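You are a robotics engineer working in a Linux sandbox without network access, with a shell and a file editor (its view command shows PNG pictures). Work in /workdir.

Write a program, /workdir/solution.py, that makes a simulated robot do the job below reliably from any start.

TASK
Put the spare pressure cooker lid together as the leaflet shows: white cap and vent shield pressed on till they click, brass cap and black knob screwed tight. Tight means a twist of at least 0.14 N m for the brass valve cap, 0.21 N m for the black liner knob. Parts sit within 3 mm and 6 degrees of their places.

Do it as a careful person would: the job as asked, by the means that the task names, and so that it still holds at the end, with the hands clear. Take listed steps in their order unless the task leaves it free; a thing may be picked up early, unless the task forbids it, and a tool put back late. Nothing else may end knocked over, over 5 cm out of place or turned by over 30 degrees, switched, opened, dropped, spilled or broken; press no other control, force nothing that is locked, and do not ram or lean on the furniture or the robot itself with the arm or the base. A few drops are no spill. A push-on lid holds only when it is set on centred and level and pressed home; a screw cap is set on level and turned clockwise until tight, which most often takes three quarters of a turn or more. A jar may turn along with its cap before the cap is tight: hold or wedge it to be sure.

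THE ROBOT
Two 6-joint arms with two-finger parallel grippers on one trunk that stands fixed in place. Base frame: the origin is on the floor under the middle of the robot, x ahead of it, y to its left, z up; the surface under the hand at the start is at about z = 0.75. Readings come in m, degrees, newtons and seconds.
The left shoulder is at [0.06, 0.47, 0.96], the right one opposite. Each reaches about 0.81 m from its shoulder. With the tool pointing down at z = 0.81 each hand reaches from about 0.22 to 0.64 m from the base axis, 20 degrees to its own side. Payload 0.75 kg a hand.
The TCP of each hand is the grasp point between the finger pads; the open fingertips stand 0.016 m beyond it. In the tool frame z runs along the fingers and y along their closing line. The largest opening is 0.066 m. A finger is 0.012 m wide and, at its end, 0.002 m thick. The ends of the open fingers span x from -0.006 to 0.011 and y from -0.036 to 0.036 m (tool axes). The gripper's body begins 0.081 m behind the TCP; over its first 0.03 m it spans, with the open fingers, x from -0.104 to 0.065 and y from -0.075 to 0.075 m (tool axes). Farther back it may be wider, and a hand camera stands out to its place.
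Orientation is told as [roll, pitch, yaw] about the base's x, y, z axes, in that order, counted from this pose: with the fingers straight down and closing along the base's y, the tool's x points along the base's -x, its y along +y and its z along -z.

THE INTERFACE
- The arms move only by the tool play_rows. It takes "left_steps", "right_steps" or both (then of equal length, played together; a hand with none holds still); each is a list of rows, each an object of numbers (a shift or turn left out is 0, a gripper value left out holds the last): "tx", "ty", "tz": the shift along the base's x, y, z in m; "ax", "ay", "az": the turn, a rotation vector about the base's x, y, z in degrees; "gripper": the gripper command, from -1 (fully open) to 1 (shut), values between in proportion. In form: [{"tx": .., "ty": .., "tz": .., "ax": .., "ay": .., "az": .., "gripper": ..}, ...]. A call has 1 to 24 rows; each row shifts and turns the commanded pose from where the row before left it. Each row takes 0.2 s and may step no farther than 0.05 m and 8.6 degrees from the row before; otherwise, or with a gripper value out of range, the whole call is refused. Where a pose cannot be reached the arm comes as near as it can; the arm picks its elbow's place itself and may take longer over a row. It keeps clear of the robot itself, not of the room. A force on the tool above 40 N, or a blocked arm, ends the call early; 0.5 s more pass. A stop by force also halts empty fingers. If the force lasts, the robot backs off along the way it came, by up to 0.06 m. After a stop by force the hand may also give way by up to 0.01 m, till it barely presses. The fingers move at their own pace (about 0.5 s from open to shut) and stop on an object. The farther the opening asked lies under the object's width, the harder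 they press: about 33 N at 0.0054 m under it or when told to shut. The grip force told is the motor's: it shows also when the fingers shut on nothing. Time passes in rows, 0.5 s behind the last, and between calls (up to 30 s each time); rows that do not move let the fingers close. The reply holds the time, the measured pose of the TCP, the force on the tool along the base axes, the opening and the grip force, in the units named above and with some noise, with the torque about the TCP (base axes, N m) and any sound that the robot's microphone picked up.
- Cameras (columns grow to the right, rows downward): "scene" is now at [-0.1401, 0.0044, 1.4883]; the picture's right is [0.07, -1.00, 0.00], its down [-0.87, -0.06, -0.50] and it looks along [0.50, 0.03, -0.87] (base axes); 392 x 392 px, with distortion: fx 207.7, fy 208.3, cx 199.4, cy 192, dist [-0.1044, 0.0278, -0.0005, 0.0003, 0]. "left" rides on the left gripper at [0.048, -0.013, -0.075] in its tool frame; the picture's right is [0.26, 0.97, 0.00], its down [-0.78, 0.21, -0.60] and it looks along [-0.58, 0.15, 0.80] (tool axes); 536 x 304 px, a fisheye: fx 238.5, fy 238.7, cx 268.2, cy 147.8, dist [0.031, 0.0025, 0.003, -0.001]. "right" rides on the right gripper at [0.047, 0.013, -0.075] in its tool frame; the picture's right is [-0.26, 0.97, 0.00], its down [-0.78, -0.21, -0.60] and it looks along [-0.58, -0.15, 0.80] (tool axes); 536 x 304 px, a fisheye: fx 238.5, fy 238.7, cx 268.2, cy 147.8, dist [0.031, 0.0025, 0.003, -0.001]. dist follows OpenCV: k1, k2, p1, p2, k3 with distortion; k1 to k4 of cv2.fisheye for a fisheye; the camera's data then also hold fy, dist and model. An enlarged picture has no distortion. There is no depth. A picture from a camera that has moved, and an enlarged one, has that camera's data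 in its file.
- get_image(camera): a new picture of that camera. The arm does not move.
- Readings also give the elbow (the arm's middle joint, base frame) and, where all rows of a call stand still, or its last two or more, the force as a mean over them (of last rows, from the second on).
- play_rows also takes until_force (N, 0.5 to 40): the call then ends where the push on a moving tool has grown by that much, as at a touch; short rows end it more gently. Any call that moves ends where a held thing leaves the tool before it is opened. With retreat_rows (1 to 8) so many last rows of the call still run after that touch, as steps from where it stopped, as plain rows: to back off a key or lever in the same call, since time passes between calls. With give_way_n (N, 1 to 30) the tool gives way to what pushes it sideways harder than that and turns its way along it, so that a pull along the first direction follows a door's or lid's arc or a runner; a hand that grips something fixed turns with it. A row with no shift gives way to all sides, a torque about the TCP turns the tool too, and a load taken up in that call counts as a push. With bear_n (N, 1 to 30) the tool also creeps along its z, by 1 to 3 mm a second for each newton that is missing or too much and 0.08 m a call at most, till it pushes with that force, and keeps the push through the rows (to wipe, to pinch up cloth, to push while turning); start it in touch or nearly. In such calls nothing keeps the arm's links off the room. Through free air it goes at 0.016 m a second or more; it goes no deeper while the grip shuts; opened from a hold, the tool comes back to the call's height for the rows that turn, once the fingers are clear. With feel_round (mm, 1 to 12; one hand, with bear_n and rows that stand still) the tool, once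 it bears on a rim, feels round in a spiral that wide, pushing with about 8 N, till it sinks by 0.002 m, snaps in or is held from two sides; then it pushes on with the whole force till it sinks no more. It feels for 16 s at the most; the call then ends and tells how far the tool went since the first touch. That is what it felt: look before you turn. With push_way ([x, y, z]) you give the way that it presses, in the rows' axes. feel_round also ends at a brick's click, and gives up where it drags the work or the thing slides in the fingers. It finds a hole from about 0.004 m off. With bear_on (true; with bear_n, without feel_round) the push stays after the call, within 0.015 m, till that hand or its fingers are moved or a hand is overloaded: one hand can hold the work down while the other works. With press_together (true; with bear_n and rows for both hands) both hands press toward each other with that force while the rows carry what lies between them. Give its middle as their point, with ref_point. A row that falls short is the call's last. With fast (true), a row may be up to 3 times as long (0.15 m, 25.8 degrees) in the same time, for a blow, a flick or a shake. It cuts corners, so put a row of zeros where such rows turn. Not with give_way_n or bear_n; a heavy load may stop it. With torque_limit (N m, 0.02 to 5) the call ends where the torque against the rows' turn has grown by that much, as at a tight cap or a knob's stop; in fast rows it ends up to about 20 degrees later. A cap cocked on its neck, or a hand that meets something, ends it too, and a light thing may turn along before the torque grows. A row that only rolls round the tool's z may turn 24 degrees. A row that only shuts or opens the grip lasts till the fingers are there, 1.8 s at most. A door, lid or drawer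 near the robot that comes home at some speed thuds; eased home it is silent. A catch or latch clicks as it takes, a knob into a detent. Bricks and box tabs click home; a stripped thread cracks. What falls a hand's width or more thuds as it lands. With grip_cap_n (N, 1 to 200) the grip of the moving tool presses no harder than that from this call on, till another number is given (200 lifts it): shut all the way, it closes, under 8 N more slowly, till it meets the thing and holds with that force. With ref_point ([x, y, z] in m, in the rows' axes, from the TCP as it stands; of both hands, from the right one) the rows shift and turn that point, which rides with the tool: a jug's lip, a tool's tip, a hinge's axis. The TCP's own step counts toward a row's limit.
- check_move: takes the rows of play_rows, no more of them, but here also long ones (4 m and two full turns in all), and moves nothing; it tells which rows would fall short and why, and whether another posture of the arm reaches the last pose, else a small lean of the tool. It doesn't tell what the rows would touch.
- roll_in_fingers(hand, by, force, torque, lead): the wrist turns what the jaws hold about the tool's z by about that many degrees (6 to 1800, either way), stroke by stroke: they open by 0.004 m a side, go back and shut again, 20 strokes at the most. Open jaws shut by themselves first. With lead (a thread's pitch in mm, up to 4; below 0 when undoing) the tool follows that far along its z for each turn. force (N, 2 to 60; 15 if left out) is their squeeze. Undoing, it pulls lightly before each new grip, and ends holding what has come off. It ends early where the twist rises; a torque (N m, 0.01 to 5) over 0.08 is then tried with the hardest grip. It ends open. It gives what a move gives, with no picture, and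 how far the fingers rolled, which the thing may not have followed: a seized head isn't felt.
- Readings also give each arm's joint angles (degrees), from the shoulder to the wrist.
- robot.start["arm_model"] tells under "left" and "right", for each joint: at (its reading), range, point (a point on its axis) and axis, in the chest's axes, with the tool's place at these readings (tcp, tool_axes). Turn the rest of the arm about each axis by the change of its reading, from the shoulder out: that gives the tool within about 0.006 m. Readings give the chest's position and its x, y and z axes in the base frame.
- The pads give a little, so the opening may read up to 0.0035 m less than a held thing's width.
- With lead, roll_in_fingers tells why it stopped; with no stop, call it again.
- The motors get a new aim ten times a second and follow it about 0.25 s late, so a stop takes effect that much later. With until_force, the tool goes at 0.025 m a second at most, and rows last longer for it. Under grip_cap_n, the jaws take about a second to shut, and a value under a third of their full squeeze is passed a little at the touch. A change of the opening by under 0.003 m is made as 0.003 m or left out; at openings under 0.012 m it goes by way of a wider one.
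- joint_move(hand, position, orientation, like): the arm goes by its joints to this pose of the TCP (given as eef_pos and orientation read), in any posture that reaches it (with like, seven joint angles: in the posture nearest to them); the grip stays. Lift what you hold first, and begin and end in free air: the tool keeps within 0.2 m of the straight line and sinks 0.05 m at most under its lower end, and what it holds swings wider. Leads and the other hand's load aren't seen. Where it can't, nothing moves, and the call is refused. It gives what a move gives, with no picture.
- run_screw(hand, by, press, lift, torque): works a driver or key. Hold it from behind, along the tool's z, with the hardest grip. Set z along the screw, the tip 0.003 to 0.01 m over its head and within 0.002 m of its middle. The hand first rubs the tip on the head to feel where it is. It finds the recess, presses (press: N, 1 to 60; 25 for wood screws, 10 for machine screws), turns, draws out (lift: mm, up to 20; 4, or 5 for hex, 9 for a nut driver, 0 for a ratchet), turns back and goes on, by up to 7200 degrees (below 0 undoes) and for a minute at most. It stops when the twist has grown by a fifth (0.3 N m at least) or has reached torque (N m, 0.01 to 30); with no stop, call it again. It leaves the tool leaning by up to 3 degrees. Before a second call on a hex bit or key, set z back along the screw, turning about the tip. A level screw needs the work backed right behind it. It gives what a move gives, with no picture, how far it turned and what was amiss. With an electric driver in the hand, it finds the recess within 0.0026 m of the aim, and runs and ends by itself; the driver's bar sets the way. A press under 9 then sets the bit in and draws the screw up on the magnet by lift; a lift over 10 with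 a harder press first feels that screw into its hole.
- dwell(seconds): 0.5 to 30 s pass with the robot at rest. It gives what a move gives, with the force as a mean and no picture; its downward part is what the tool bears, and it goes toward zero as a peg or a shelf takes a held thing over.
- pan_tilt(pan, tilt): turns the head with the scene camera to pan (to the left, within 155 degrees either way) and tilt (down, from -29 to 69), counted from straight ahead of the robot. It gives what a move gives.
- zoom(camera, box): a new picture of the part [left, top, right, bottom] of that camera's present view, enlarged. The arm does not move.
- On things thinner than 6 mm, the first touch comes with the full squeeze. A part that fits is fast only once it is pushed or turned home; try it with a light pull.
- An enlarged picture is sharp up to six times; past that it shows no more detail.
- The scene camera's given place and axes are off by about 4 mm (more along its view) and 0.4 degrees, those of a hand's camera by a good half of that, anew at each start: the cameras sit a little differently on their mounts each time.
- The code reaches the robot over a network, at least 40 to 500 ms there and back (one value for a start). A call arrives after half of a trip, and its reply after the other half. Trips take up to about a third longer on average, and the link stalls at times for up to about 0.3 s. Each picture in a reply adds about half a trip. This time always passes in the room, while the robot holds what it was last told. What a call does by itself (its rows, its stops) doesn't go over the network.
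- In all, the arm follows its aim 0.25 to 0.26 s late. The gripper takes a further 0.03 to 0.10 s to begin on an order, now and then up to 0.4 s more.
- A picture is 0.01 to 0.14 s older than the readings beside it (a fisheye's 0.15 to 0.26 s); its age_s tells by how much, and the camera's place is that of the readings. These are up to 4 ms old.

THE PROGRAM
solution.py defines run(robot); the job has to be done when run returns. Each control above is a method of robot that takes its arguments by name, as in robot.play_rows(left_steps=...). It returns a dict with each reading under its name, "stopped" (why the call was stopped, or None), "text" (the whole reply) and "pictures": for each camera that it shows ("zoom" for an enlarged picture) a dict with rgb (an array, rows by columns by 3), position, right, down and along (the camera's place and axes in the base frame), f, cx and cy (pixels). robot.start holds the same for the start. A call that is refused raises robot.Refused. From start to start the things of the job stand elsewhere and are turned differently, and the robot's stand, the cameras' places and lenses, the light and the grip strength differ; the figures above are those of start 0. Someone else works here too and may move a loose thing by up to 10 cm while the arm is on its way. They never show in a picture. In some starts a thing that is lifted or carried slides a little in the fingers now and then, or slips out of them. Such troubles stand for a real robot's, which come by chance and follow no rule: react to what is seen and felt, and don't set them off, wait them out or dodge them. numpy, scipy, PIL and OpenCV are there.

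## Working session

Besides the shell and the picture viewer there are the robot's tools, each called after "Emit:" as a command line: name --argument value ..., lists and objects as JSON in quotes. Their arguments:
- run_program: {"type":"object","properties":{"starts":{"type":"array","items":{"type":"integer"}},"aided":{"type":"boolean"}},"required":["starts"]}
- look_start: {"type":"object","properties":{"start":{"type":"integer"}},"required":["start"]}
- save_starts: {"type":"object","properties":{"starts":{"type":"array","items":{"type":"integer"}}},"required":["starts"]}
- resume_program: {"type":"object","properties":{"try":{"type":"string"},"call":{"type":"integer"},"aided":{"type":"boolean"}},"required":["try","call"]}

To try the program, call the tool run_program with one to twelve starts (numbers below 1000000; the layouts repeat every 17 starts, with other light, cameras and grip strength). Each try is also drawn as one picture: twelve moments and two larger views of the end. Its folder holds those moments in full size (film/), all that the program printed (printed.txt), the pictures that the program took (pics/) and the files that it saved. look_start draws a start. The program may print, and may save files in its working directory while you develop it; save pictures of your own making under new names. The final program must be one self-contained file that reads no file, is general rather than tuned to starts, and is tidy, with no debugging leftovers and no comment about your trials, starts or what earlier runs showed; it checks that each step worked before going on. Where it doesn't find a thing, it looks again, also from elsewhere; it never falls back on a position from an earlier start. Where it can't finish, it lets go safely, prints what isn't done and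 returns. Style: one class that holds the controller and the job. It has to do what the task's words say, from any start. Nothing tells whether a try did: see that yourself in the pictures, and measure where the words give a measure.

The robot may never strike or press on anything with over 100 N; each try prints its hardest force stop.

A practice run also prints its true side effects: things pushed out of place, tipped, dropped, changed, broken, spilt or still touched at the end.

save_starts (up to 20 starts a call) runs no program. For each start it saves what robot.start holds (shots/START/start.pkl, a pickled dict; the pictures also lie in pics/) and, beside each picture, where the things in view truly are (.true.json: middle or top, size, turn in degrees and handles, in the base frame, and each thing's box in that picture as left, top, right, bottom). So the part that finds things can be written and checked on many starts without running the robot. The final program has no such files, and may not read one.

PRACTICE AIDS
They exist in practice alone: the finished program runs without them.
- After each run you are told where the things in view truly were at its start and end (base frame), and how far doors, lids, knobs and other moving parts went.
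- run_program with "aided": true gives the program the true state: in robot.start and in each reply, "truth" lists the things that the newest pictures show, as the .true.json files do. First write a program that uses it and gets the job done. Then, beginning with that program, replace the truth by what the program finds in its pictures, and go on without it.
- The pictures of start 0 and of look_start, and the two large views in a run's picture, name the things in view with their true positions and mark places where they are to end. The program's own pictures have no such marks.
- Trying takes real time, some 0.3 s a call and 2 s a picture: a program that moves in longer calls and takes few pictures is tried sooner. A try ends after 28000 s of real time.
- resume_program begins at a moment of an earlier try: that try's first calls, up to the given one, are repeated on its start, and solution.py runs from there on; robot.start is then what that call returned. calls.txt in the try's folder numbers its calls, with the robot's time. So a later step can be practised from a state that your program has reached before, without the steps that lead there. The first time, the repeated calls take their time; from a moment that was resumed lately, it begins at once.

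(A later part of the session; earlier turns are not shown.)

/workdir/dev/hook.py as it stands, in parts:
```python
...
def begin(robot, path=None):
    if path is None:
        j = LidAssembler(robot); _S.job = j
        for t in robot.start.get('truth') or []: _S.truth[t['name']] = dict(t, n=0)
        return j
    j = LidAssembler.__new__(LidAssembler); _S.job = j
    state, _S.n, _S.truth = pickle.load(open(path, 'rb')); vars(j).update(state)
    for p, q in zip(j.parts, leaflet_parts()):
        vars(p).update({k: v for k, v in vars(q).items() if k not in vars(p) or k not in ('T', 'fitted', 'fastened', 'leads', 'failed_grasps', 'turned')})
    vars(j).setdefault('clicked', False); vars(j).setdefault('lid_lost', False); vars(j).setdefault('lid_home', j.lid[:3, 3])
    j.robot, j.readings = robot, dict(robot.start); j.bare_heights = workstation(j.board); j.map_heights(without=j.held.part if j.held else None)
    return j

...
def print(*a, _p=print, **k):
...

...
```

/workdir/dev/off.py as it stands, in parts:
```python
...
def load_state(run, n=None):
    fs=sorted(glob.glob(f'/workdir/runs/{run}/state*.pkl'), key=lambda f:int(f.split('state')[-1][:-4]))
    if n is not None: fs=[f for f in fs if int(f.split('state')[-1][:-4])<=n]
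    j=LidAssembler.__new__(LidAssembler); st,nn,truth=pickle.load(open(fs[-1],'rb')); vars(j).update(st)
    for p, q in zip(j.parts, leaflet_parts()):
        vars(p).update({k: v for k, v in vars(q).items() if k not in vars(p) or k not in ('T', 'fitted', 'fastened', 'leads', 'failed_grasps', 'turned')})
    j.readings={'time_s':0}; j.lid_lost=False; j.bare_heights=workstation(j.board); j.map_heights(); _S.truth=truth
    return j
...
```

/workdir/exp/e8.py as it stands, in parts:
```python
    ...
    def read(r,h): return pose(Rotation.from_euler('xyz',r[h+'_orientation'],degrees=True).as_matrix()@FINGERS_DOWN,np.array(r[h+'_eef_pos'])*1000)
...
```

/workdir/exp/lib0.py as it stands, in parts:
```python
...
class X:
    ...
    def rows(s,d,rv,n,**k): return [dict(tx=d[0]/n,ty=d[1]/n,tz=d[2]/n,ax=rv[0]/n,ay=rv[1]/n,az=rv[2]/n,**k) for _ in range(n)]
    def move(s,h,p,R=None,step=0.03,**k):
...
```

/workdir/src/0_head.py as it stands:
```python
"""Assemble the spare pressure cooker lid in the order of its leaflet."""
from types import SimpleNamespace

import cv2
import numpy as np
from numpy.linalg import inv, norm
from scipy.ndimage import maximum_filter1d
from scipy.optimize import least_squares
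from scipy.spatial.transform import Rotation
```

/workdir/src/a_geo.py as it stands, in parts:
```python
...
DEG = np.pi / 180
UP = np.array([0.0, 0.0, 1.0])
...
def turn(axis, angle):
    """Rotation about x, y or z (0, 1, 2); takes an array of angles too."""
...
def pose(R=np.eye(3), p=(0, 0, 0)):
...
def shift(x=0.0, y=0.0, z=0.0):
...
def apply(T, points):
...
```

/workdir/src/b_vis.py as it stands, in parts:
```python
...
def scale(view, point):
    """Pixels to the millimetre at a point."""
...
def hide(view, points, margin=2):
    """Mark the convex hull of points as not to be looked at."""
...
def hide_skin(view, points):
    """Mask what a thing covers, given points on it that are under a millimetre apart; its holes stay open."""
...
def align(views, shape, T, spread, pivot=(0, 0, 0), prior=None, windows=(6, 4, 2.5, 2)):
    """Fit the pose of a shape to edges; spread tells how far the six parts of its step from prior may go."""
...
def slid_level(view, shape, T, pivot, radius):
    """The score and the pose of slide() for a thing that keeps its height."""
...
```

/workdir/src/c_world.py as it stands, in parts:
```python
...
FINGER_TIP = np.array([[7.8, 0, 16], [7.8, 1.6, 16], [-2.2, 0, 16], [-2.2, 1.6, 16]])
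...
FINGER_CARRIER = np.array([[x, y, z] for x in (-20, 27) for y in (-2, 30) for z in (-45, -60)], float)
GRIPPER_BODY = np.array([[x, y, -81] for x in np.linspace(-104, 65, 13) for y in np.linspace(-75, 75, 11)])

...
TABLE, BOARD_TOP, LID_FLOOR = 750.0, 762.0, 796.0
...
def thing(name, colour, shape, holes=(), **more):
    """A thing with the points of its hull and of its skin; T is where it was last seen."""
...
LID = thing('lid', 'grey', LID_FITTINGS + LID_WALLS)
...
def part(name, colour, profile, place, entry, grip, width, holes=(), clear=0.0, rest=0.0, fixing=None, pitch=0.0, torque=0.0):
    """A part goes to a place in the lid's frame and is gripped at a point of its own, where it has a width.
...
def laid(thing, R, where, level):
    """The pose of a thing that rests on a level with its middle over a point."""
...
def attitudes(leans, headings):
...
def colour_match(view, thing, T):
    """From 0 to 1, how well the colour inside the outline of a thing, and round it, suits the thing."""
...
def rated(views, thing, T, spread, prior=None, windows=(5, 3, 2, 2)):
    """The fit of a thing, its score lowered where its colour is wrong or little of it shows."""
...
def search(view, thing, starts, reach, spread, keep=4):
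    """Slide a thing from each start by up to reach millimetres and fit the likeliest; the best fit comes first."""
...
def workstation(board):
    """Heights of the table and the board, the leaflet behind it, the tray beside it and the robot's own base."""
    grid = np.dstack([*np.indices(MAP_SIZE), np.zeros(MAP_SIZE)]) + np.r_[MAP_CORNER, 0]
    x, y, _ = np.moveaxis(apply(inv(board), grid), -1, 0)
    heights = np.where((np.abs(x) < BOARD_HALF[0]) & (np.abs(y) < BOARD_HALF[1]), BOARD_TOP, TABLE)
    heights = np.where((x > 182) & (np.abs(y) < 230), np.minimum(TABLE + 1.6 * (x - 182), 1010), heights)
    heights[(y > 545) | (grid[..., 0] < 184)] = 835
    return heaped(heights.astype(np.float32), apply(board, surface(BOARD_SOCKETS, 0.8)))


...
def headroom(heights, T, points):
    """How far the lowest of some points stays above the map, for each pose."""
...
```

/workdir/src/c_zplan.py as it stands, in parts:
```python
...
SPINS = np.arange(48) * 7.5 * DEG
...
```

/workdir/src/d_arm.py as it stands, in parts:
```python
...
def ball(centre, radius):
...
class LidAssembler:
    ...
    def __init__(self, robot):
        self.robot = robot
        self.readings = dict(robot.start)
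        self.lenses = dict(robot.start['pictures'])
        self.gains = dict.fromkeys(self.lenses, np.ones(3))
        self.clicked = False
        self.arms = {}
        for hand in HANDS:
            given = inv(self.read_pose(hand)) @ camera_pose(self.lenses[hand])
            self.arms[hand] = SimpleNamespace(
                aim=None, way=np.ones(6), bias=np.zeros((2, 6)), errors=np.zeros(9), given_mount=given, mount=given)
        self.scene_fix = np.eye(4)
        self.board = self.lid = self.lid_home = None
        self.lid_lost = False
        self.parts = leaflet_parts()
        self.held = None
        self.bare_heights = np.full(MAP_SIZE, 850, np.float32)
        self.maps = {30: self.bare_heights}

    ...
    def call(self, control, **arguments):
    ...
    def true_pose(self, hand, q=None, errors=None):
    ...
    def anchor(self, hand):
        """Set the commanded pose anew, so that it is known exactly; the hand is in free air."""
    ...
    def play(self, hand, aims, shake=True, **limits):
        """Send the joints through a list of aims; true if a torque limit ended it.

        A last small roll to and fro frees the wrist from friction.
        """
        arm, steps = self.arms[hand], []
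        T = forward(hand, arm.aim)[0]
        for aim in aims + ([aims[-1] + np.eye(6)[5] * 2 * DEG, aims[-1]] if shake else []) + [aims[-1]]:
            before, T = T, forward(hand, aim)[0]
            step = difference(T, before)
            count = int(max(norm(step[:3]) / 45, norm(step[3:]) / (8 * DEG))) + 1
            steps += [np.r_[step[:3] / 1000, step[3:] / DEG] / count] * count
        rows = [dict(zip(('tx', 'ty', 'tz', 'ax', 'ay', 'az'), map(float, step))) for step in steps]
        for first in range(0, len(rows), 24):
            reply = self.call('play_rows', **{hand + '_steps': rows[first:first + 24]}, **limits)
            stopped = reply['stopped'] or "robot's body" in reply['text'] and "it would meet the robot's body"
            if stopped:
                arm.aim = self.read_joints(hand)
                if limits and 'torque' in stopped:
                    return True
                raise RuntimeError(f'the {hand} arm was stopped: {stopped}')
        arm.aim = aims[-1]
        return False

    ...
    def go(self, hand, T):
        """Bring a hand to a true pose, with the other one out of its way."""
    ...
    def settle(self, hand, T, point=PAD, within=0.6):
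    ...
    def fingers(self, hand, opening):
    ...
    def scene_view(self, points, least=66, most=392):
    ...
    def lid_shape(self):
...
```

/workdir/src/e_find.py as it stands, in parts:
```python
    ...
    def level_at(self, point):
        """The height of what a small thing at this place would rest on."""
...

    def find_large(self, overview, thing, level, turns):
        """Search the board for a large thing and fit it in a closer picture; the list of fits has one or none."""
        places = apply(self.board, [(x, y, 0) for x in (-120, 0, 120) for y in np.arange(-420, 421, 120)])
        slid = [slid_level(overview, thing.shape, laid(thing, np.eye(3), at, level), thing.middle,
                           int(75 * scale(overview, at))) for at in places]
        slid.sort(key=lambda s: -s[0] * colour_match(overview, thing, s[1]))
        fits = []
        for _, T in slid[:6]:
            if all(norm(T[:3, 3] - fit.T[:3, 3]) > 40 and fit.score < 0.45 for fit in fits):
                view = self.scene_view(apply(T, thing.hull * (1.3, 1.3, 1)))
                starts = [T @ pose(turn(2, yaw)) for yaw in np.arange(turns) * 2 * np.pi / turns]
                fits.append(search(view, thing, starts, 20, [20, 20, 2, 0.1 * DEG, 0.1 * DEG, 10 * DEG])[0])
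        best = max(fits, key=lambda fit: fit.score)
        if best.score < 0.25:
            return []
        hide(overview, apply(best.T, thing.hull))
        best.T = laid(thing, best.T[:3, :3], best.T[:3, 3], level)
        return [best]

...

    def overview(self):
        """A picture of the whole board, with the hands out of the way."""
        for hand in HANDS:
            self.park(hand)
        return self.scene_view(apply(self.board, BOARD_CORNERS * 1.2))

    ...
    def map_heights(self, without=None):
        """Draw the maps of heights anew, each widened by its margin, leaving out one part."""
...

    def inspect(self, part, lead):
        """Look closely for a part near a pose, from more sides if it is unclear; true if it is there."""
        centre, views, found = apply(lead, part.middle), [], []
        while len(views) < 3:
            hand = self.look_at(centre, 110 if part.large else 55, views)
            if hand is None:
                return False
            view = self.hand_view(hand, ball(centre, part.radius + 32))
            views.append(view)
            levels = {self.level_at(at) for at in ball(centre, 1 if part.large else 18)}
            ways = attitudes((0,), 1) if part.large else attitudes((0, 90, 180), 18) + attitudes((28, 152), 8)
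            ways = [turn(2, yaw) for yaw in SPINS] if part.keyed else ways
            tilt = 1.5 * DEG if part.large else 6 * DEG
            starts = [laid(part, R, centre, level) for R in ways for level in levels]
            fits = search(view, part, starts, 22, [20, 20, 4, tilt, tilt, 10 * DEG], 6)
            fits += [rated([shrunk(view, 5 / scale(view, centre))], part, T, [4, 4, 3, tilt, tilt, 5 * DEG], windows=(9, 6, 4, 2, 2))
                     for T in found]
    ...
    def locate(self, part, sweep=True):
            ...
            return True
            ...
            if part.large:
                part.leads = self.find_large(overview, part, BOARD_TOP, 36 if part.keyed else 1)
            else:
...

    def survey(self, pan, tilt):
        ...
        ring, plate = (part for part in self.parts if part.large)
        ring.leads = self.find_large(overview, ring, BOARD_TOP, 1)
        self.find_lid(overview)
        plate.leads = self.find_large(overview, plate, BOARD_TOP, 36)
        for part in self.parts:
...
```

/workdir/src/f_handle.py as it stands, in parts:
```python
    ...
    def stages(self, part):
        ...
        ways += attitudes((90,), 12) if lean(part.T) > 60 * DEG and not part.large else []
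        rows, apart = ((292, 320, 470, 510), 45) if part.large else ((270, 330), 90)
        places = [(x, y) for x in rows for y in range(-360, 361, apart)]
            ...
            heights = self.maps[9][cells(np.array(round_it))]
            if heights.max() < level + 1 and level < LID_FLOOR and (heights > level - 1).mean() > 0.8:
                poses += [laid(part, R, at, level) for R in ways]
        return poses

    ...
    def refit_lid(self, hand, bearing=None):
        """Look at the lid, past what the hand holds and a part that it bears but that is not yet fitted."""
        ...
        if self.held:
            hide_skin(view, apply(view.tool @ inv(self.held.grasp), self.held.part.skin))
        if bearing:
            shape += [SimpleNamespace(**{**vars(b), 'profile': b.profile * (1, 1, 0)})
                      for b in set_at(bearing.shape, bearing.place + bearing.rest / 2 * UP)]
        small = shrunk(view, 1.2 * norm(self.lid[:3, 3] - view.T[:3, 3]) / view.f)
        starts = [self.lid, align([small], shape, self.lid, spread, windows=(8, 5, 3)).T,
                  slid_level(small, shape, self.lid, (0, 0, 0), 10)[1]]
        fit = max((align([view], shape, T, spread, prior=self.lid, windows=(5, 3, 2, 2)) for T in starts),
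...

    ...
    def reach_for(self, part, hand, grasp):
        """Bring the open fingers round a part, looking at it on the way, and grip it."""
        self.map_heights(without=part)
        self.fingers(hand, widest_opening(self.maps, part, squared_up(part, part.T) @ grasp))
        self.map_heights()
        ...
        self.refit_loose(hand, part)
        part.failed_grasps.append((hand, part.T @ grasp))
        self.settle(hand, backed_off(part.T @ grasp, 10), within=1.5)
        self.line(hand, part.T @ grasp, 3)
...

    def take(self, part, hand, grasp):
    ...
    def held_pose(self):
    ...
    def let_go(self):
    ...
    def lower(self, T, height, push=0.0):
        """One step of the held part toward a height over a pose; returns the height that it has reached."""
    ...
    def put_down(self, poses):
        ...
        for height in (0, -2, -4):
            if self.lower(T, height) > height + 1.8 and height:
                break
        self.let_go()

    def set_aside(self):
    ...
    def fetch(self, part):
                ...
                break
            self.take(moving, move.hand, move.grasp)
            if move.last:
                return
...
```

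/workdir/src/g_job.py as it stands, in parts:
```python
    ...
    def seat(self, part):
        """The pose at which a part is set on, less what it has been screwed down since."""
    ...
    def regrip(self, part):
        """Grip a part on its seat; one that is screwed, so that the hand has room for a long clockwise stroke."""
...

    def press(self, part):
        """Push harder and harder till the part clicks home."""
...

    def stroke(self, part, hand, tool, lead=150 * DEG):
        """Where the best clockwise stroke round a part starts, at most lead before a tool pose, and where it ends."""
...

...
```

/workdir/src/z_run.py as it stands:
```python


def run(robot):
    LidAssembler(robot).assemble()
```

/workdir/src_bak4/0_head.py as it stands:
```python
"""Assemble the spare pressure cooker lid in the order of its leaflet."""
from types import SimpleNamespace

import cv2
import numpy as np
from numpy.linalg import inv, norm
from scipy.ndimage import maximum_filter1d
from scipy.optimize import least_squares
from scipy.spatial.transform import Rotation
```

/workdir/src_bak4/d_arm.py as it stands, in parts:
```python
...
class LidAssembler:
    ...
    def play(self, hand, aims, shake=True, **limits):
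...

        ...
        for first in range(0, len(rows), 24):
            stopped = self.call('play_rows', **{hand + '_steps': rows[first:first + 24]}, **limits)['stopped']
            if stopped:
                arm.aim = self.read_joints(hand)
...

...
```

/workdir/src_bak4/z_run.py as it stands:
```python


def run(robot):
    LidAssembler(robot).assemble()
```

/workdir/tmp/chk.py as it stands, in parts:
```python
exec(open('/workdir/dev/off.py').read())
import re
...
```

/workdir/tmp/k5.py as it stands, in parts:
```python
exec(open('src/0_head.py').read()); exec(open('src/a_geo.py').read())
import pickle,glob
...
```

```bash
cd /workdir && cat > dev/ed.py <<'EOF'
def sub(path, old, new, count=1):
    s=open(path).read(); assert old in s, (path, old[:60]); open(path,'w').write(s.replace(old,new,count))
def between(path, a, b, new):
    s=open(path).read(); i=s.index(a); k=s.index(b,i) if b else len(s); open(path,'w').write(s[:i]+new+s[k:])
A='src/a_geo.py'; B='src/b_vis.py'; C='src/c_world.py'; P='src/c_zplan.py'; D='src/d_arm.py'; E='src/e_find.py'; F='src/f_handle.py'; G='src/g_job.py'; H='dev/hook.py'
EOF
python3 - <<'EOF'
exec(open('dev/ed.py').read())
sub(C,"GRIPPER_BODY = np.array([[x, y, -81] for x in np.linspace(-104, 65, 13) for y in np.linspace(-75, 75, 11)])",
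"GRIPPER_BODY = np.array([[x, y, z] for z, half, count in ((-81, 75, 11), (-145, 30, 3))\n                         for x in np.linspace(-104, 65, 13) for y in np.linspace(-half, half, count)])")
sub(C,"(grid[..., 0] < 184)","(grid[..., 0] < 190)")
open(C,'a').write('''

LEANINGS = np.array(attitudes((0, 3, 7, 11, 15, 19, 24, 30), 16))


def at_rest(heights, thing, where):
    """The lowest pose in which a wide, flat thing can lie on a map with its middle over a point."""
    poses = pose(LEANINGS, np.r_[where[:2], 0] - LEANINGS @ thing.middle)
    rises = -headroom(heights, poses, thing.skin[::53])
    return shift(z=rises.min()) @ poses[rises.argmin()]
''')
sub(D,"""            reply = self.call('play_rows', **{hand + '_steps': rows[first:first + 24]}, **limits)
            stopped = reply['stopped'] or "robot's body" in reply['text'] and "it would meet the robot's body"
""","""            stopped = self.call('play_rows', **{hand + '_steps': rows[first:first + 24]}, **limits)['stopped']
""")
sub(D,"        self.lid_lost = False\n","        self.lid_lost = False\n        self.bad_stages = []\n")
between(E,'    def find_large(','    def overview(','''    def find_large(self, overview, thing, starts, reach, tilt):
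        """Slide a large thing from each start and fit it in a closer picture; the list of fits has one or none."""
        slid = [slid_level(overview, thing.shape, T, thing.middle, int(reach * scale(overview, T[:3, 3]))) for T in starts]
        slid = sorted(slid, key=lambda s: -s[0])[:40]
        fits, yaws = [], SPINS if len(thing.shape) > 1 else [0]
        for _, T in sorted(slid, key=lambda s: -s[0] * colour_match(overview, thing, s[1])):
            if len(fits) < 5 and all(norm(T[:3, 3] - fit.T[:3, 3]) > 30 and fit.score < 0.45 for fit in fits):
                view = self.scene_view(apply(T, thing.hull * (1.3, 1.3, 1)))
                fits.append(search(view, thing, T @ pose(turn(2, yaws)), 20, [20, 20, 2, tilt, tilt, 10 * DEG])[0])
        best = max(fits, key=lambda fit: fit.score)
        return [best] * int(best.score > 0.25)

    def find_level(self, overview, thing, level):
        """Search the board for a large thing that lies level at a known height."""
        places = apply(self.board, [(x, y, 0) for x in (-120, 0, 120) for y in np.arange(-420, 421, 120)])
        fits = self.find_large(overview, thing, [laid(thing, np.eye(3), at, level) for at in places], 75, 0.1 * DEG)
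        for fit in fits:
            hide(overview, apply(fit.T, thing.hull))
            fit.T = laid(thing, fit.T[:3, :3], fit.T[:3, 3], level)
        return fits

    def find_fallen(self, overview, part):
        """Search all round for a large part, which may lean on something."""
        self.map_heights(without=part)
        places = apply(self.board, [(x, y, 0) for x in range(-300, 181, 30) for y in range(-540, 541, 30)])
        return self.find_large(overview, part, [at_rest(self.maps[1], part, at) for at in places], 18, 3 * DEG)

    def find_lid(self, overview):
        lid = SimpleNamespace(**{**vars(LID), 'shape': self.lid_shape()})
        fits = self.find_level(overview, lid, LID_FLOOR + LID.hull[:, 2].min())
        if not fits:
            raise RuntimeError('the lid is not in sight')
        self.lid, self.lid_lost = fits[0].T, False

''')
sub(E,"self.find_large(overview, part, BOARD_TOP, 36 if part.keyed else 1)","self.find_fallen(overview, part)")
sub(E,"self.find_large(overview, ring, BOARD_TOP, 1)","self.find_level(overview, ring, BOARD_TOP)")
sub(E,"self.find_large(overview, plate, BOARD_TOP, 36)","self.find_level(overview, plate, BOARD_TOP)")
sub(E,'''    def inspect(self, part, lead):''','''    def likely_poses(self, part, centre):
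        """The ways in which a part may lie near a point."""
        if not part.large:
            levels = {self.level_at(at) for at in ball(centre, 18)}
            return [laid(part, R, centre, level) for level in levels
                    for R in attitudes((0, 90, 180), 18) + attitudes((28, 152), 8)]
        self.map_heights(without=part)
        poses = [laid(part, np.eye(3), centre, self.level_at(centre))]
        for T in (at_rest(self.maps[1], part, at) for at in ball(centre, 15)[1::3]):
            if all(norm(T[:3, 2] - other[:3, 2]) > 0.04 or abs(T[2, 3] - other[2, 3]) > 4 for other in poses):
                poses.append(T)
        self.map_heights()
        return [T @ pose(turn(2, yaw)) for T in poses for yaw in (SPINS if part.keyed else [0])]

    def inspect(self, part, lead):''')
between(E,"            levels = {self.level_at(at) for at in ball(centre, 1 if","            fits += [rated(",'''            tilt = 3 * DEG if part.large else 6 * DEG
            fits = search(view, part, self.likely_poses(part, centre), 22, [20, 20, 4, tilt, tilt, 10 * DEG], 6)
''')
sub(F,"((292, 320, 470, 510), 45)","((290, 320, 470, 510), 45)")
sub(F,'''            if heights.max() < level + 1 and level < LID_FLOOR and (heights > level - 1).mean() > 0.8:
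''','''            free = heights.max() < level + 1 and all(norm(at - bad[:2]) > 40 for bad in self.bad_stages)
            if free and level < LID_FLOOR and (heights > level - 1).mean() > 0.8:
''')
sub(F,'''        part.failed_grasps.append((hand, part.T @ grasp))
        self.settle''','''        self.settle''')
sub(F,'''        """Bring the open fingers round a part, looking at it on the way, and grip it."""
''','''        """Bring the open fingers round a part, looking at it on the way, and grip it."""
        part.failed_grasps.append((hand, part.T @ grasp))
''')
sub(F,'''            if self.lower(T, height) > height + 1.8 and height:
                break
        self.let_go()
''','''            reached = self.lower(T, height)
            if reached > height + 1.8 and height:
                break
        if reached > 8:
            self.bad_stages.append(T[:3, 3])
            raise RuntimeError(f'the {held.part.name} does not come down on the place for it')
        self.let_go()
''')
sub(F,'''            self.take(moving, move.hand, move.grasp)
''','''            if move.last and moving.keyed:   # once in the hand, it hides most of the lid
                self.go(move.hand, shift(z=part.clear + 6) @ move.goal @ move.grasp)
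                self.anchor(move.hand)
                self.refit_lid(move.hand)
            self.take(moving, move.hand, move.grasp)
''')
sub(F,'''            hide_skin(view, apply(view.tool @ inv(self.held.grasp), self.held.part.skin))
''','''            hide_skin(view, apply(view.tool @ inv(self.held.grasp), self.held.part.skin))
            if self.held.part.keyed:   # what shows through the holes is good for a small correction only
                fit = align([view], shape, self.lid, [0.8, 0.8, 0.3, 0.1 * DEG, 0.1 * DEG, 0.4 * DEG], windows=(6, 4, 2, 2))
                self.dbg = [view], fit, shape
                self.lid = fit.T
                return view
''')
between(G,'    def press(','    def stroke(','''    def bear_down(self, most, give):
        """Push harder and harder till something clicks, or the hand sinks by more than the part can give."""
        T = self.held_pose()
        for push in range(4, most + 1, 2):
            if self.clicked or self.lower(T, 0, push) < -give:
                return

    def press(self, part):
        """Press the part till it clicks home: in the fingers, and if they slip, with their tips from above."""
        if not self.clicked:
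            if not self.held:
                self.regrip(part)
            self.bear_down(20, 2.5)
        if not self.clicked:
            hand = self.held.hand
            self.let_go()
            self.anchor(hand)
            self.refit_lid(hand, part)
            self.fingers(hand, 0)
            R, top = self.true_pose(hand)[:3, :3], apply(self.seat(part), part.height * UP)
            tool = pose(R, top - min(FINGER_TIP[::2] @ R.T, key=lambda tip: tip[2]))
            for height in (6, 3, 0):
                self.settle(hand, shift(z=height) @ tool, within=1.2)
            self.held = SimpleNamespace(hand=hand, part=part, grasp=inv(self.seat(part)) @ tool, seated=True)
            self.lower(self.seat(part), -3)
            self.bear_down(32, 6)
        if not self.clicked:
            raise RuntimeError(f'the {part.name} did not click')
        part.fastened = True

''')
sub(H,"vars(j).setdefault('clicked', False);","vars(j).setdefault('clicked', False); vars(j).setdefault('bad_stages', []);")
sub('dev/off.py',"j.lid_lost=False;","j.lid_lost=False; j.bad_stages=[];")
EOF
./build.sh dev/hook.py exp/full.py; cat > tmp/t.py <<'EOF'
exec(open('/workdir/dev/off.py').read())
run='033_start76'; j=load_state(run,450); p=j.parts[6]
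print([l for l in open(f'runs/{run}/calls.txt') if 593<=int(l.split()[0])<=606])
EOF
python3 tmp/t.py; ./lg.sh 033_start76 593 625 | head
```

```text
['593 1118.3 s zoom\n', '594 1124.0 s play_rows\n', '595 1124.2 s zoom\n', '596 1124.8 s zoom\n', '597 1125.3 s zoom\n', '598 1125.9 s zoom\n', '599 1126.5 s zoom\n', '600 1127.0 s zoom\n', '601 1127.6 s zoom\n', '602 1133.6 s play_rows\n', '603 1134.7 s play_rows\n', '604 1135.0 s zoom\n', '605 1139.0 s play_rows\n', '606 1139.3 s zoom\n']
[593 1118s] inspect liner plate False ( [524. -266. 795.] tilt 17 yaw -87.0 )
[604 1135s] inspect liner plate False ( [524. -266. 795.] tilt 17 yaw -87.0 )
[604 1135s] SWEEP liner plate
[606 1139s] inspect liner plate False ( [524. -266. 795.] tilt 17 yaw -87.0 )
[608 1142s] inspect liner plate False ( [524. -266. 795.] tilt 17 yaw -87.0 )
[610 1146s] inspect liner plate False ( [524. -266. 795.] tilt 17 yaw -87.0 )
[612 1151s] inspect liner plate False ( [524. -266. 795.] tilt 17 yaw -87.0 )
[614 1156s] inspect liner plate False ( [524. -266. 795.] tilt 17 yaw -87.0 )
[617 1163s] inspect liner plate False ( [524. -266. 795.] tilt 17 yaw -87.0 )
[619 1168s] inspect liner plate False ( [524. -266. 795.] tilt 17 yaw -87.0 )
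```

```bash
cd /workdir; ls; wc -l src/*; cat build.sh; ls runs | tail -20
```

```text
__pycache__
build.sh
dev
exp
lg.sh
log.txt
mont.py
pics
runs
shots
solution.py
src
src_bak1
src_bak2
src_bak3
src_bak4
start0
tmp
   10 src/0_head.py
  107 src/a_geo.py
  253 src/b_vis.py
  262 src/c_world.py
   87 src/c_zplan.py
  347 src/d_arm.py
  267 src/e_find.py
  268 src/f_handle.py
  259 src/g_job.py
    4 src/z_run.py
 1864 total
#!/bin/bash
# usage: build.sh [extra files]; no arguments gives the final program
cd /workdir
if [ $# -eq 0 ]; then cat src/0_head.py src/[a-y]_*.py src/z_run.py | grep -v '^ *self.dbg = ' > solution.py
else cat src/0_head.py src/[a-y]_*.py "$@" > solution.py; fi
python3 -m py_compile solution.py
031_start2
031_start21
031_start7
032_start21
032_start7
033_start68
033_start69
033_start71
033_start73
033_start75
033_start76
033_start77
033_start78
033_start79
033_start80
033_start82
033_start84
034_start2
034_start21
034_start7
```

```bash
cd /workdir; cat src/0_head.py src/a_geo.py src/b_vis.py
```

```text
"""Assemble the spare pressure cooker lid in the order of its leaflet."""
from types import SimpleNamespace

import cv2
import numpy as np
from numpy.linalg import inv, norm
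from scipy.ndimage import maximum_filter1d
from scipy.optimize import least_squares
from scipy.spatial.transform import Rotation

# Lengths are in millimetres and angles in radians; poses are 4 x 4 matrices in the base frame.

DEG = np.pi / 180
UP = np.array([0.0, 0.0, 1.0])
HANDS = ('left', 'right')

SHOULDER = {'left': np.array([60.0, 470.0, 960.0]), 'right': np.array([60.0, -470.0, 960.0])}
UPPER_ARM = np.array([59.55, 0.0, 300.0])
FOREARM, WRIST_TO_TCP = 300.0, 199.7
FINGERS_DOWN = np.diag([-1.0, 1.0, -1.0])


def turn(axis, angle):
    """Rotation about x, y or z (0, 1, 2); takes an array of angles too."""
    angle = np.asarray(angle, float)
    i, j = (axis + 1) % 3, (axis + 2) % 3
    R = np.zeros(angle.shape + (3, 3))
    R[..., axis, axis] = 1
    R[..., i, i] = R[..., j, j] = np.cos(angle)
    R[..., j, i], R[..., i, j] = np.sin(angle), -np.sin(angle)
    return R


def pose(R=np.eye(3), p=(0, 0, 0)):
    R, p = np.asarray(R, float), np.asarray(p, float)
    T = np.zeros(np.broadcast_shapes(R.shape[:-2], p.shape[:-1]) + (4, 4))
    T[..., :3, :3], T[..., :3, 3], T[..., 3, 3] = R, p, 1
    return T


def shift(x=0.0, y=0.0, z=0.0):
    return pose(p=(x, y, z))


def apply(T, points):
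    return np.asarray(points, float) @ np.swapaxes(T[..., :3, :3], -1, -2) + \
        (T[..., None, :3, 3] if T.ndim > 2 and np.ndim(points) > 1 else T[..., :3, 3])


def unit(v):
    return v / (norm(v, axis=-1, keepdims=True) + 1e-12)


def wrap(angle):
    return (angle + np.pi) % (2 * np.pi) - np.pi


def moved(T, step, pivot=(0, 0, 0)):
    """T shifted by step[:3] and turned by the vector step[3:] about a point given in its own frame."""
    R = Rotation.from_rotvec(step[3:]).as_matrix() @ T[:3, :3]
    return pose(R, apply(T, pivot) + step[:3] - R @ pivot)


def difference(T, T0, pivot=(0, 0, 0)):
    """The step with which moved() takes T0 to T."""
    return np.r_[apply(T, pivot) - apply(T0, pivot), Rotation.from_matrix(T[:3, :3] @ T0[:3, :3].T).as_rotvec()]


def swing(a, b):
    """The shortest rotation from direction a to direction b."""
    axis = np.cross(a, b)
    return Rotation.from_rotvec(unit(axis) * np.arctan2(norm(axis), np.dot(a, b))).as_matrix()


def lean(T):
    """Angle between the z axis of a pose and the vertical."""
    return np.arccos(np.clip(T[..., 2, 2], -1, 1))


def tool_axes(heading, tilt):
    """Fingers pointing down and by tilt toward heading, with the camera on the low side."""
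    return turn(2, heading) @ turn(1, -np.asarray(tilt)) @ FINGERS_DOWN


def forward(hand, q):
    """Tool pose for six joint angles, with the joints' axes and points on them."""
    waist = turn(2, q[0])
    upper = waist @ turn(1, q[1])
    fore = upper @ turn(1, q[2] - np.pi / 2)
    rolled = fore @ turn(0, q[3])
    bent = rolled @ turn(1, q[4])
    elbow = SHOULDER[hand] + upper @ UPPER_ARM
    wrist = elbow + fore[:, 0] * FOREARM
    T = pose(bent @ turn(0, q[5]) @ turn(1, -np.pi / 2) @ FINGERS_DOWN, wrist + bent[:, 0] * WRIST_TO_TCP)
    axes = np.array([UP, waist[:, 1], waist[:, 1], fore[:, 0], rolled[:, 1], bent[:, 0]])
    return T, axes, np.array([SHOULDER[hand], SHOULDER[hand], elbow, wrist, wrist, wrist])


def jacobian(hand, q, point=(0, 0, 0)):
    """Shift of a point of the tool, and the tool's turn, for a unit turn of each joint."""
    T, axes, origins = forward(hand, q)
    return np.c_[np.cross(axes, apply(T, point) - origins), axes].T


def joints(hand, T):
    """Joint angles (elbow up, wrist bent down) for tool poses; a pose too far off gives a stretched arm."""
    wrist = T[..., :3, 3] - WRIST_TO_TCP * T[..., :3, 2] - SHOULDER[hand]
    upper, span = norm(UPPER_ARM), norm(wrist, axis=-1)
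    rise = np.arcsin(wrist[..., 2] / span)
    at_shoulder = np.arccos(np.clip((upper ** 2 + span ** 2 - FOREARM ** 2) / (2 * upper * span), -1, 1))
    at_wrist = np.arccos(np.clip((FOREARM ** 2 + span ** 2 - upper ** 2) / (2 * FOREARM * span), -1, 1))
    waist = np.arctan2(wrist[..., 1], wrist[..., 0])
    shoulder = np.arctan2(UPPER_ARM[2], UPPER_ARM[0]) - rise - at_shoulder
    fore = turn(2, waist) @ turn(1, at_wrist - rise)
    M = np.swapaxes(fore, -1, -2) @ T[..., :3, :3] @ FINGERS_DOWN @ turn(1, np.pi / 2)
    return np.stack([waist, shoulder, np.pi / 2 - shoulder + at_wrist - rise, np.arctan2(M[..., 1, 0], -M[..., 2, 0]),
                     np.arccos(np.clip(M[..., 0, 0], -1, 1)), np.arctan2(M[..., 0, 1], M[..., 0, 2])], -1)


# Things are modelled as solids of revolution and found by laying their outlines on the edges in a picture.

# At a corner of a profile there shows its circle, the wall that follows it, or the circle where it is the silhouette.
RIM, WALL, BROW = 1, 2, 4
CELL = 0.2


def body(profile, at=(0, 0, 0)):
    """A solid of revolution; the profile runs anticlockwise as rows of radius, height and what shows."""
    profile = np.array(profile, float)
    low = profile[:, 1].min()
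    corners = (profile[:, :2] - (0, low)) / CELL + 1
    filled = np.zeros(corners.max(0).astype(int)[::-1] + 3, np.uint8)
    cv2.fillPoly(filled, [np.round(corners * 16).astype(np.int32)], 1, shift=4)
    filled[:, 0] = filled[:, 1]
    return SimpleNamespace(profile=profile, at=np.array(at, float), low=low,
                           filled=cv2.erode(filled, np.ones((3, 3), np.uint8)) > 0)


def set_at(shape, at):
    return [SimpleNamespace(**{**vars(b), 'at': b.at + at}) for b in shape]


def surface(shape, spacing):
    """Points spread over the bodies, or without a spacing only on the circles at their corners."""
    circles = []
    for b in shape:
        for start, end in zip(b.profile[:, :2], np.roll(b.profile[:, :2], -1, 0)):
            for r, z in np.linspace(start, end, int(norm(end - start) / spacing) + 1 if spacing else 1, endpoint=False):
                a = np.linspace(0, 2 * np.pi, int(2 * np.pi * r / (spacing or min(r / 4 + 0.1, 12))) + 1, endpoint=False)
                circles.append(b.at + np.c_[r * np.cos(a), r * np.sin(a), np.full_like(a, z)])
    return np.vstack(circles)


def outline(shape, eye, spacing):
    """Points and tangents of the edges of a list of bodies that are seen from an eye."""
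    points, tangents = [], []
    for b in shape:
        e = eye - b.at
        for k, (r, z, shows) in enumerate(b.profile):
            if int(shows) & (RIM | BROW):
                a = np.linspace(0, 2 * np.pi, int(np.clip(2 * np.pi * r / spacing, 12, 110)), endpoint=False)
                if int(shows) & BROW:
                    facing = [dz * (e[0] * np.cos(a) + e[1] * np.sin(a) - r) - dr * (e[2] - z)
                              for dr, dz in np.diff(b.profile[k - 1:k + 2, :2], axis=0)]
                    a = a[facing[0] * facing[1] < 0]
                points.append(b.at + np.c_[r * np.cos(a), r * np.sin(a), np.full_like(a, z)])
                tangents.append(np.c_[-np.sin(a), np.cos(a), 0 * a])
            if int(shows) & WALL:
                dr, dz = b.profile[k + 1, :2] - (r, z)
                graze = (dz * r - dr * (z - e[2])) / (dz * np.hypot(e[0], e[1]) + 1e-12)
                count = max(int(np.hypot(dr, dz) / spacing), 1)
                for side in (1, -1) if abs(graze) < 1 else ():
                    a = np.arctan2(e[1], e[0]) + side * np.arccos(graze)
                    out = np.array([np.cos(a), np.sin(a), 0])
                    along = dr * out + dz * UP
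                    points.append(b.at + r * out + z * UP + (np.arange(count)[:, None] + 0.5) / count * along)
                    tangents.append(np.tile(unit(along), (count, 1)))
    points, tangents = np.vstack(points), np.vstack(tangents)
    seen = ~covered(shape, points, eye)
    return points[seen], tangents[seen]


def covered(shape, points, eye):
    """Which points have one of the bodies between them and the eye."""
    ray = points[:, None] + unit(eye - points)[:, None] * (0.8 * np.arange(1, 41) ** 1.2)[:, None]
    hit = np.zeros(len(points), bool)
    for b in shape:
        rows, columns = b.filled.shape
        r = np.hypot(ray[..., 0] - b.at[0], ray[..., 1] - b.at[1]) / CELL + 1.5
        z = (ray[..., 2] - b.at[2] - b.low) / CELL + 1.5
        hit |= b.filled[np.clip(z.astype(int), 0, rows - 1), np.minimum(r.astype(int), columns - 1)].any(1)
    return hit


def camera_pose(picture):
    U, _, V = np.linalg.svd(np.array([picture['right'], picture['down'], picture['along']], float))
    return pose((U @ V).T, 1000 * np.asarray(picture['position']))


def make_view(rgb, f, centre, T):
    """An undistorted picture with its camera and its colour gradients."""
    smooth = cv2.GaussianBlur(np.sqrt(rgb.astype(np.float32) + 8) * 22, (0, 0), 0.8)
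    return SimpleNamespace(rgb=rgb, f=f, centre=np.asarray(centre, float), T=T, smooth=smooth, maps=None,
                           gx=cv2.Sobel(smooth, -1, 1, 0, scale=1 / 8), gy=cv2.Sobel(smooth, -1, 0, 1, scale=1 / 8),
                           hidden=np.zeros(rgb.shape[:2], np.uint8))


def shrunk(view, factor):
    if factor > 0.9:
        return view
    size = int(round(len(view.rgb) * factor))
    factor = size / len(view.rgb)
    small = make_view(cv2.resize(view.rgb, (size, size), interpolation=cv2.INTER_AREA), view.f * factor,
                      (view.centre + 0.5) * factor - 0.5, view.T)
    small.hidden = cv2.resize(view.hidden, (size, size), interpolation=cv2.INTER_NEAREST)
    return small


def project(view, points):
    local = apply(inv(view.T), points)
    return view.centre + view.f * local[..., :2] / np.maximum(local[..., 2:], 1)


def sight(view, pixels):
    """Directions in which pixels look."""
    xy = (np.asarray(pixels, float) - view.centre) / view.f
    return unit(np.concatenate([xy, np.ones_like(xy[..., :1])], -1) @ view.T[:3, :3].T)


def on_level(view, pixels, z):
    way = sight(view, pixels)
    return view.T[:3, 3] + way * (z - view.T[2, 3]) / np.minimum(way[..., 2:], -1e-3)


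def scale(view, point):
    """Pixels to the millimetre at a point."""
    return view.f / max(apply(inv(view.T), point)[2], 1)


def in_picture(view, pixels, margin=3):
    return ((pixels > margin) & (pixels < len(view.rgb) - 1 - margin)).all(-1)


def shown(view, pixels):
    ok = in_picture(view, pixels)
    ok[ok] = view.hidden[pixels[ok, 1].astype(int), pixels[ok, 0].astype(int)] == 0
    return ok


def sample(image, pixels):
    pixels = pixels.astype(np.float32)
    return cv2.remap(image, pixels[..., 0], pixels[..., 1], cv2.INTER_CUBIC, borderMode=cv2.BORDER_REPLICATE)


def hide(view, points, margin=2):
    """Mark the convex hull of points as not to be looked at."""
    hull = cv2.convexHull(np.clip(project(view, points), -9000, 9000).round().astype(np.int32))
    cv2.fillConvexPoly(view.hidden, hull, 1)
    cv2.polylines(view.hidden, [hull], True, 1, 2 * margin + 1)
    view.maps = None


def hide_skin(view, points):
    """Mask what a thing covers, given points on it that are under a millimetre apart; its holes stay open."""
    pixels = project(view, points)
    ok = in_picture(view, pixels, 0)
    if ok.any():
        dots, size = np.zeros_like(view.hidden), int(0.5 * view.f / apply(inv(view.T), points[ok])[:, 2].min()) + 2
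        dots[tuple(pixels[ok].round().astype(int).T[::-1])] = 1
        view.hidden |= cv2.dilate(dots, cv2.getStructuringElement(cv2.MORPH_ELLIPSE, (2 * size + 1,) * 2))
        view.maps = None


def traced(view, shape, T, spacing):
    """The outline of a shape (bodies, or fixed points and tangents) at a pose: points, pixels and normals."""
    if isinstance(shape, list):
        shape = outline(shape, apply(inv(T), view.T[:3, 3]), spacing)
    points = apply(T, shape[0])
    pixels = project(view, points)
    along = unit(project(view, points + 0.05 * shape[1] @ T[:3, :3].T) - pixels)
    return points, pixels, np.c_[-along[:, 1], along[:, 0]]


def strength(across, along):
    edge = np.maximum(across - 1.4 * along, 0)
    return edge / (edge + 5)


def nearest_edges(view, pixels, normals, window):
    """Offset along its normal from each pixel to the most fitting edge within a window, and its strength."""
    offsets = np.arange(-window - 0.5, window + 0.6, 0.5)
    line = pixels[:, None] + normals[:, None] * offsets[:, None]
    gx, gy = sample(view.gx, line), sample(view.gy, line)
    nx, ny = normals[:, 0, None, None], normals[:, 1, None, None]
    across = norm(gx * nx + gy * ny, axis=2)
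    peak = (across[:, 1:-1] >= across[:, :-2]) & (across[:, 1:-1] > across[:, 2:])
    good = peak * strength(across, norm(gx * ny - gy * nx, axis=2))[:, 1:-1]
    k, i = (good * np.exp(-(offsets[1:-1] / window) ** 2)).argmax(1), np.arange(len(pixels))
    before, at, after = across[i, k], across[i, k + 1], across[i, k + 2]
    between = 0.25 * (before - after) / np.minimum(before - 2 * at + after, -1e-6)
    return offsets[k + 1] + np.clip(between, -0.5, 0.5), good[i, k]


def align(views, shape, T, spread, pivot=(0, 0, 0), prior=None, windows=(6, 4, 2.5, 2)):
    """Fit the pose of a shape to edges; spread tells how far the six parts of its step from prior may go."""
    prior = T if prior is None else prior
    stiffness = np.diag(np.asarray(spread, float) ** -2.0)
    result = SimpleNamespace(T=T, score=0.0, seen=0.0, information=np.zeros((6, 6)))
    for window in windows:
        found, total = [], 0
        for view in views:
            centre = apply(T, pivot)
            points, pixels, normals = traced(view, shape, T, 4 / scale(view, centre))
            ok = shown(view, pixels)
            total += len(ok)
            if ok.sum() > 5:
                points, pixels, normals = points[ok], pixels[ok], normals[ok]
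                G = np.stack([((project(view, points + 0.01 * e) - pixels) * normals).sum(1) * 100
                              for e in np.eye(3)], 1)
                found.append((np.c_[G, np.cross(points - centre, G)], *nearest_edges(view, pixels, normals, window)))
        if not found:
            return result
        J, offset, good = (np.concatenate(part) for part in zip(*found))
        off_prior, step = difference(T, prior, pivot), np.zeros(6)
        for _ in range(6):
            weight = 0.5 * good / (1 + ((offset - J @ step) / (0.3 * window)) ** 2) ** 2
            information = J.T @ (J * weight[:, None])
            step = np.linalg.solve(information + stiffness, J.T @ (weight * offset) - stiffness @ off_prior)
        T = moved(T, step, pivot)
    support = good * np.exp(-((offset - J @ step) / 1.2) ** 2)
    return SimpleNamespace(T=T, score=support.mean(), seen=len(good) / total, information=information)


def edge_maps(view):
    """For eight directions, how much more edge there is at a pixel than round it."""
    if view.maps is None:
        view.maps = []
        for c, s in zip(np.cos(np.arange(8) * np.pi / 8), np.sin(np.arange(8) * np.pi / 8)):
            edge = strength(norm(view.gx * c + view.gy * s, axis=2), 0.85 * norm(view.gx * s - view.gy * c, axis=2))
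            edge = edge.astype(np.float32) * (view.hidden == 0)
            view.maps.append(cv2.GaussianBlur(edge, (0, 0), 1.2) - 0.7 * cv2.GaussianBlur(edge, (0, 0), 5))
    return view.maps


def slide(view, shape, T, pivot, radius):
    """Slide an outline over the picture by up to radius pixels: its best fit and where the pivot then shows."""
    centre = apply(T, pivot)
    _, pixels, normals = traced(view, shape, T, 2.5 / scale(view, centre))
    directions = np.round(np.arctan2(normals[:, 1], normals[:, 0]) / (np.pi / 8)).astype(int) % 8
    maps, size = edge_maps(view), 2 * radius + 1
    votes = np.zeros((size, size), np.float32)
    for (u, v), k in zip(np.round(pixels).astype(int) - radius, directions):
        patch = maps[k][max(v, 0):max(v + size, 0), max(u, 0):max(u + size, 0)]
        votes[max(-v, 0):max(-v, 0) + patch.shape[0], max(-u, 0):max(-u, 0) + patch.shape[1]] += patch
    v, u = np.unravel_index(votes.argmax(), votes.shape)
    return votes.max() / len(pixels), project(view, centre) + (u - radius, v - radius)


def slid_level(view, shape, T, pivot, radius):
    """The score and the pose of slide() for a thing that keeps its height."""
    score, pixel = slide(view, shape, T, pivot, radius)
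    centre = apply(T, pivot)
    return score, pose(p=on_level(view, pixel, centre[2]) - centre) @ T


def slid_round(view, shape, T, pivot, radius):
    """The score and the pose of slide() for a camera that may be turned."""
    score, pixel = slide(view, shape, T, pivot, radius)
    eye = view.T[:3, 3]
    return score, pose(swing(unit(apply(T, pivot) - eye), sight(view, pixel)), eye) @ pose(p=-eye) @ T
```

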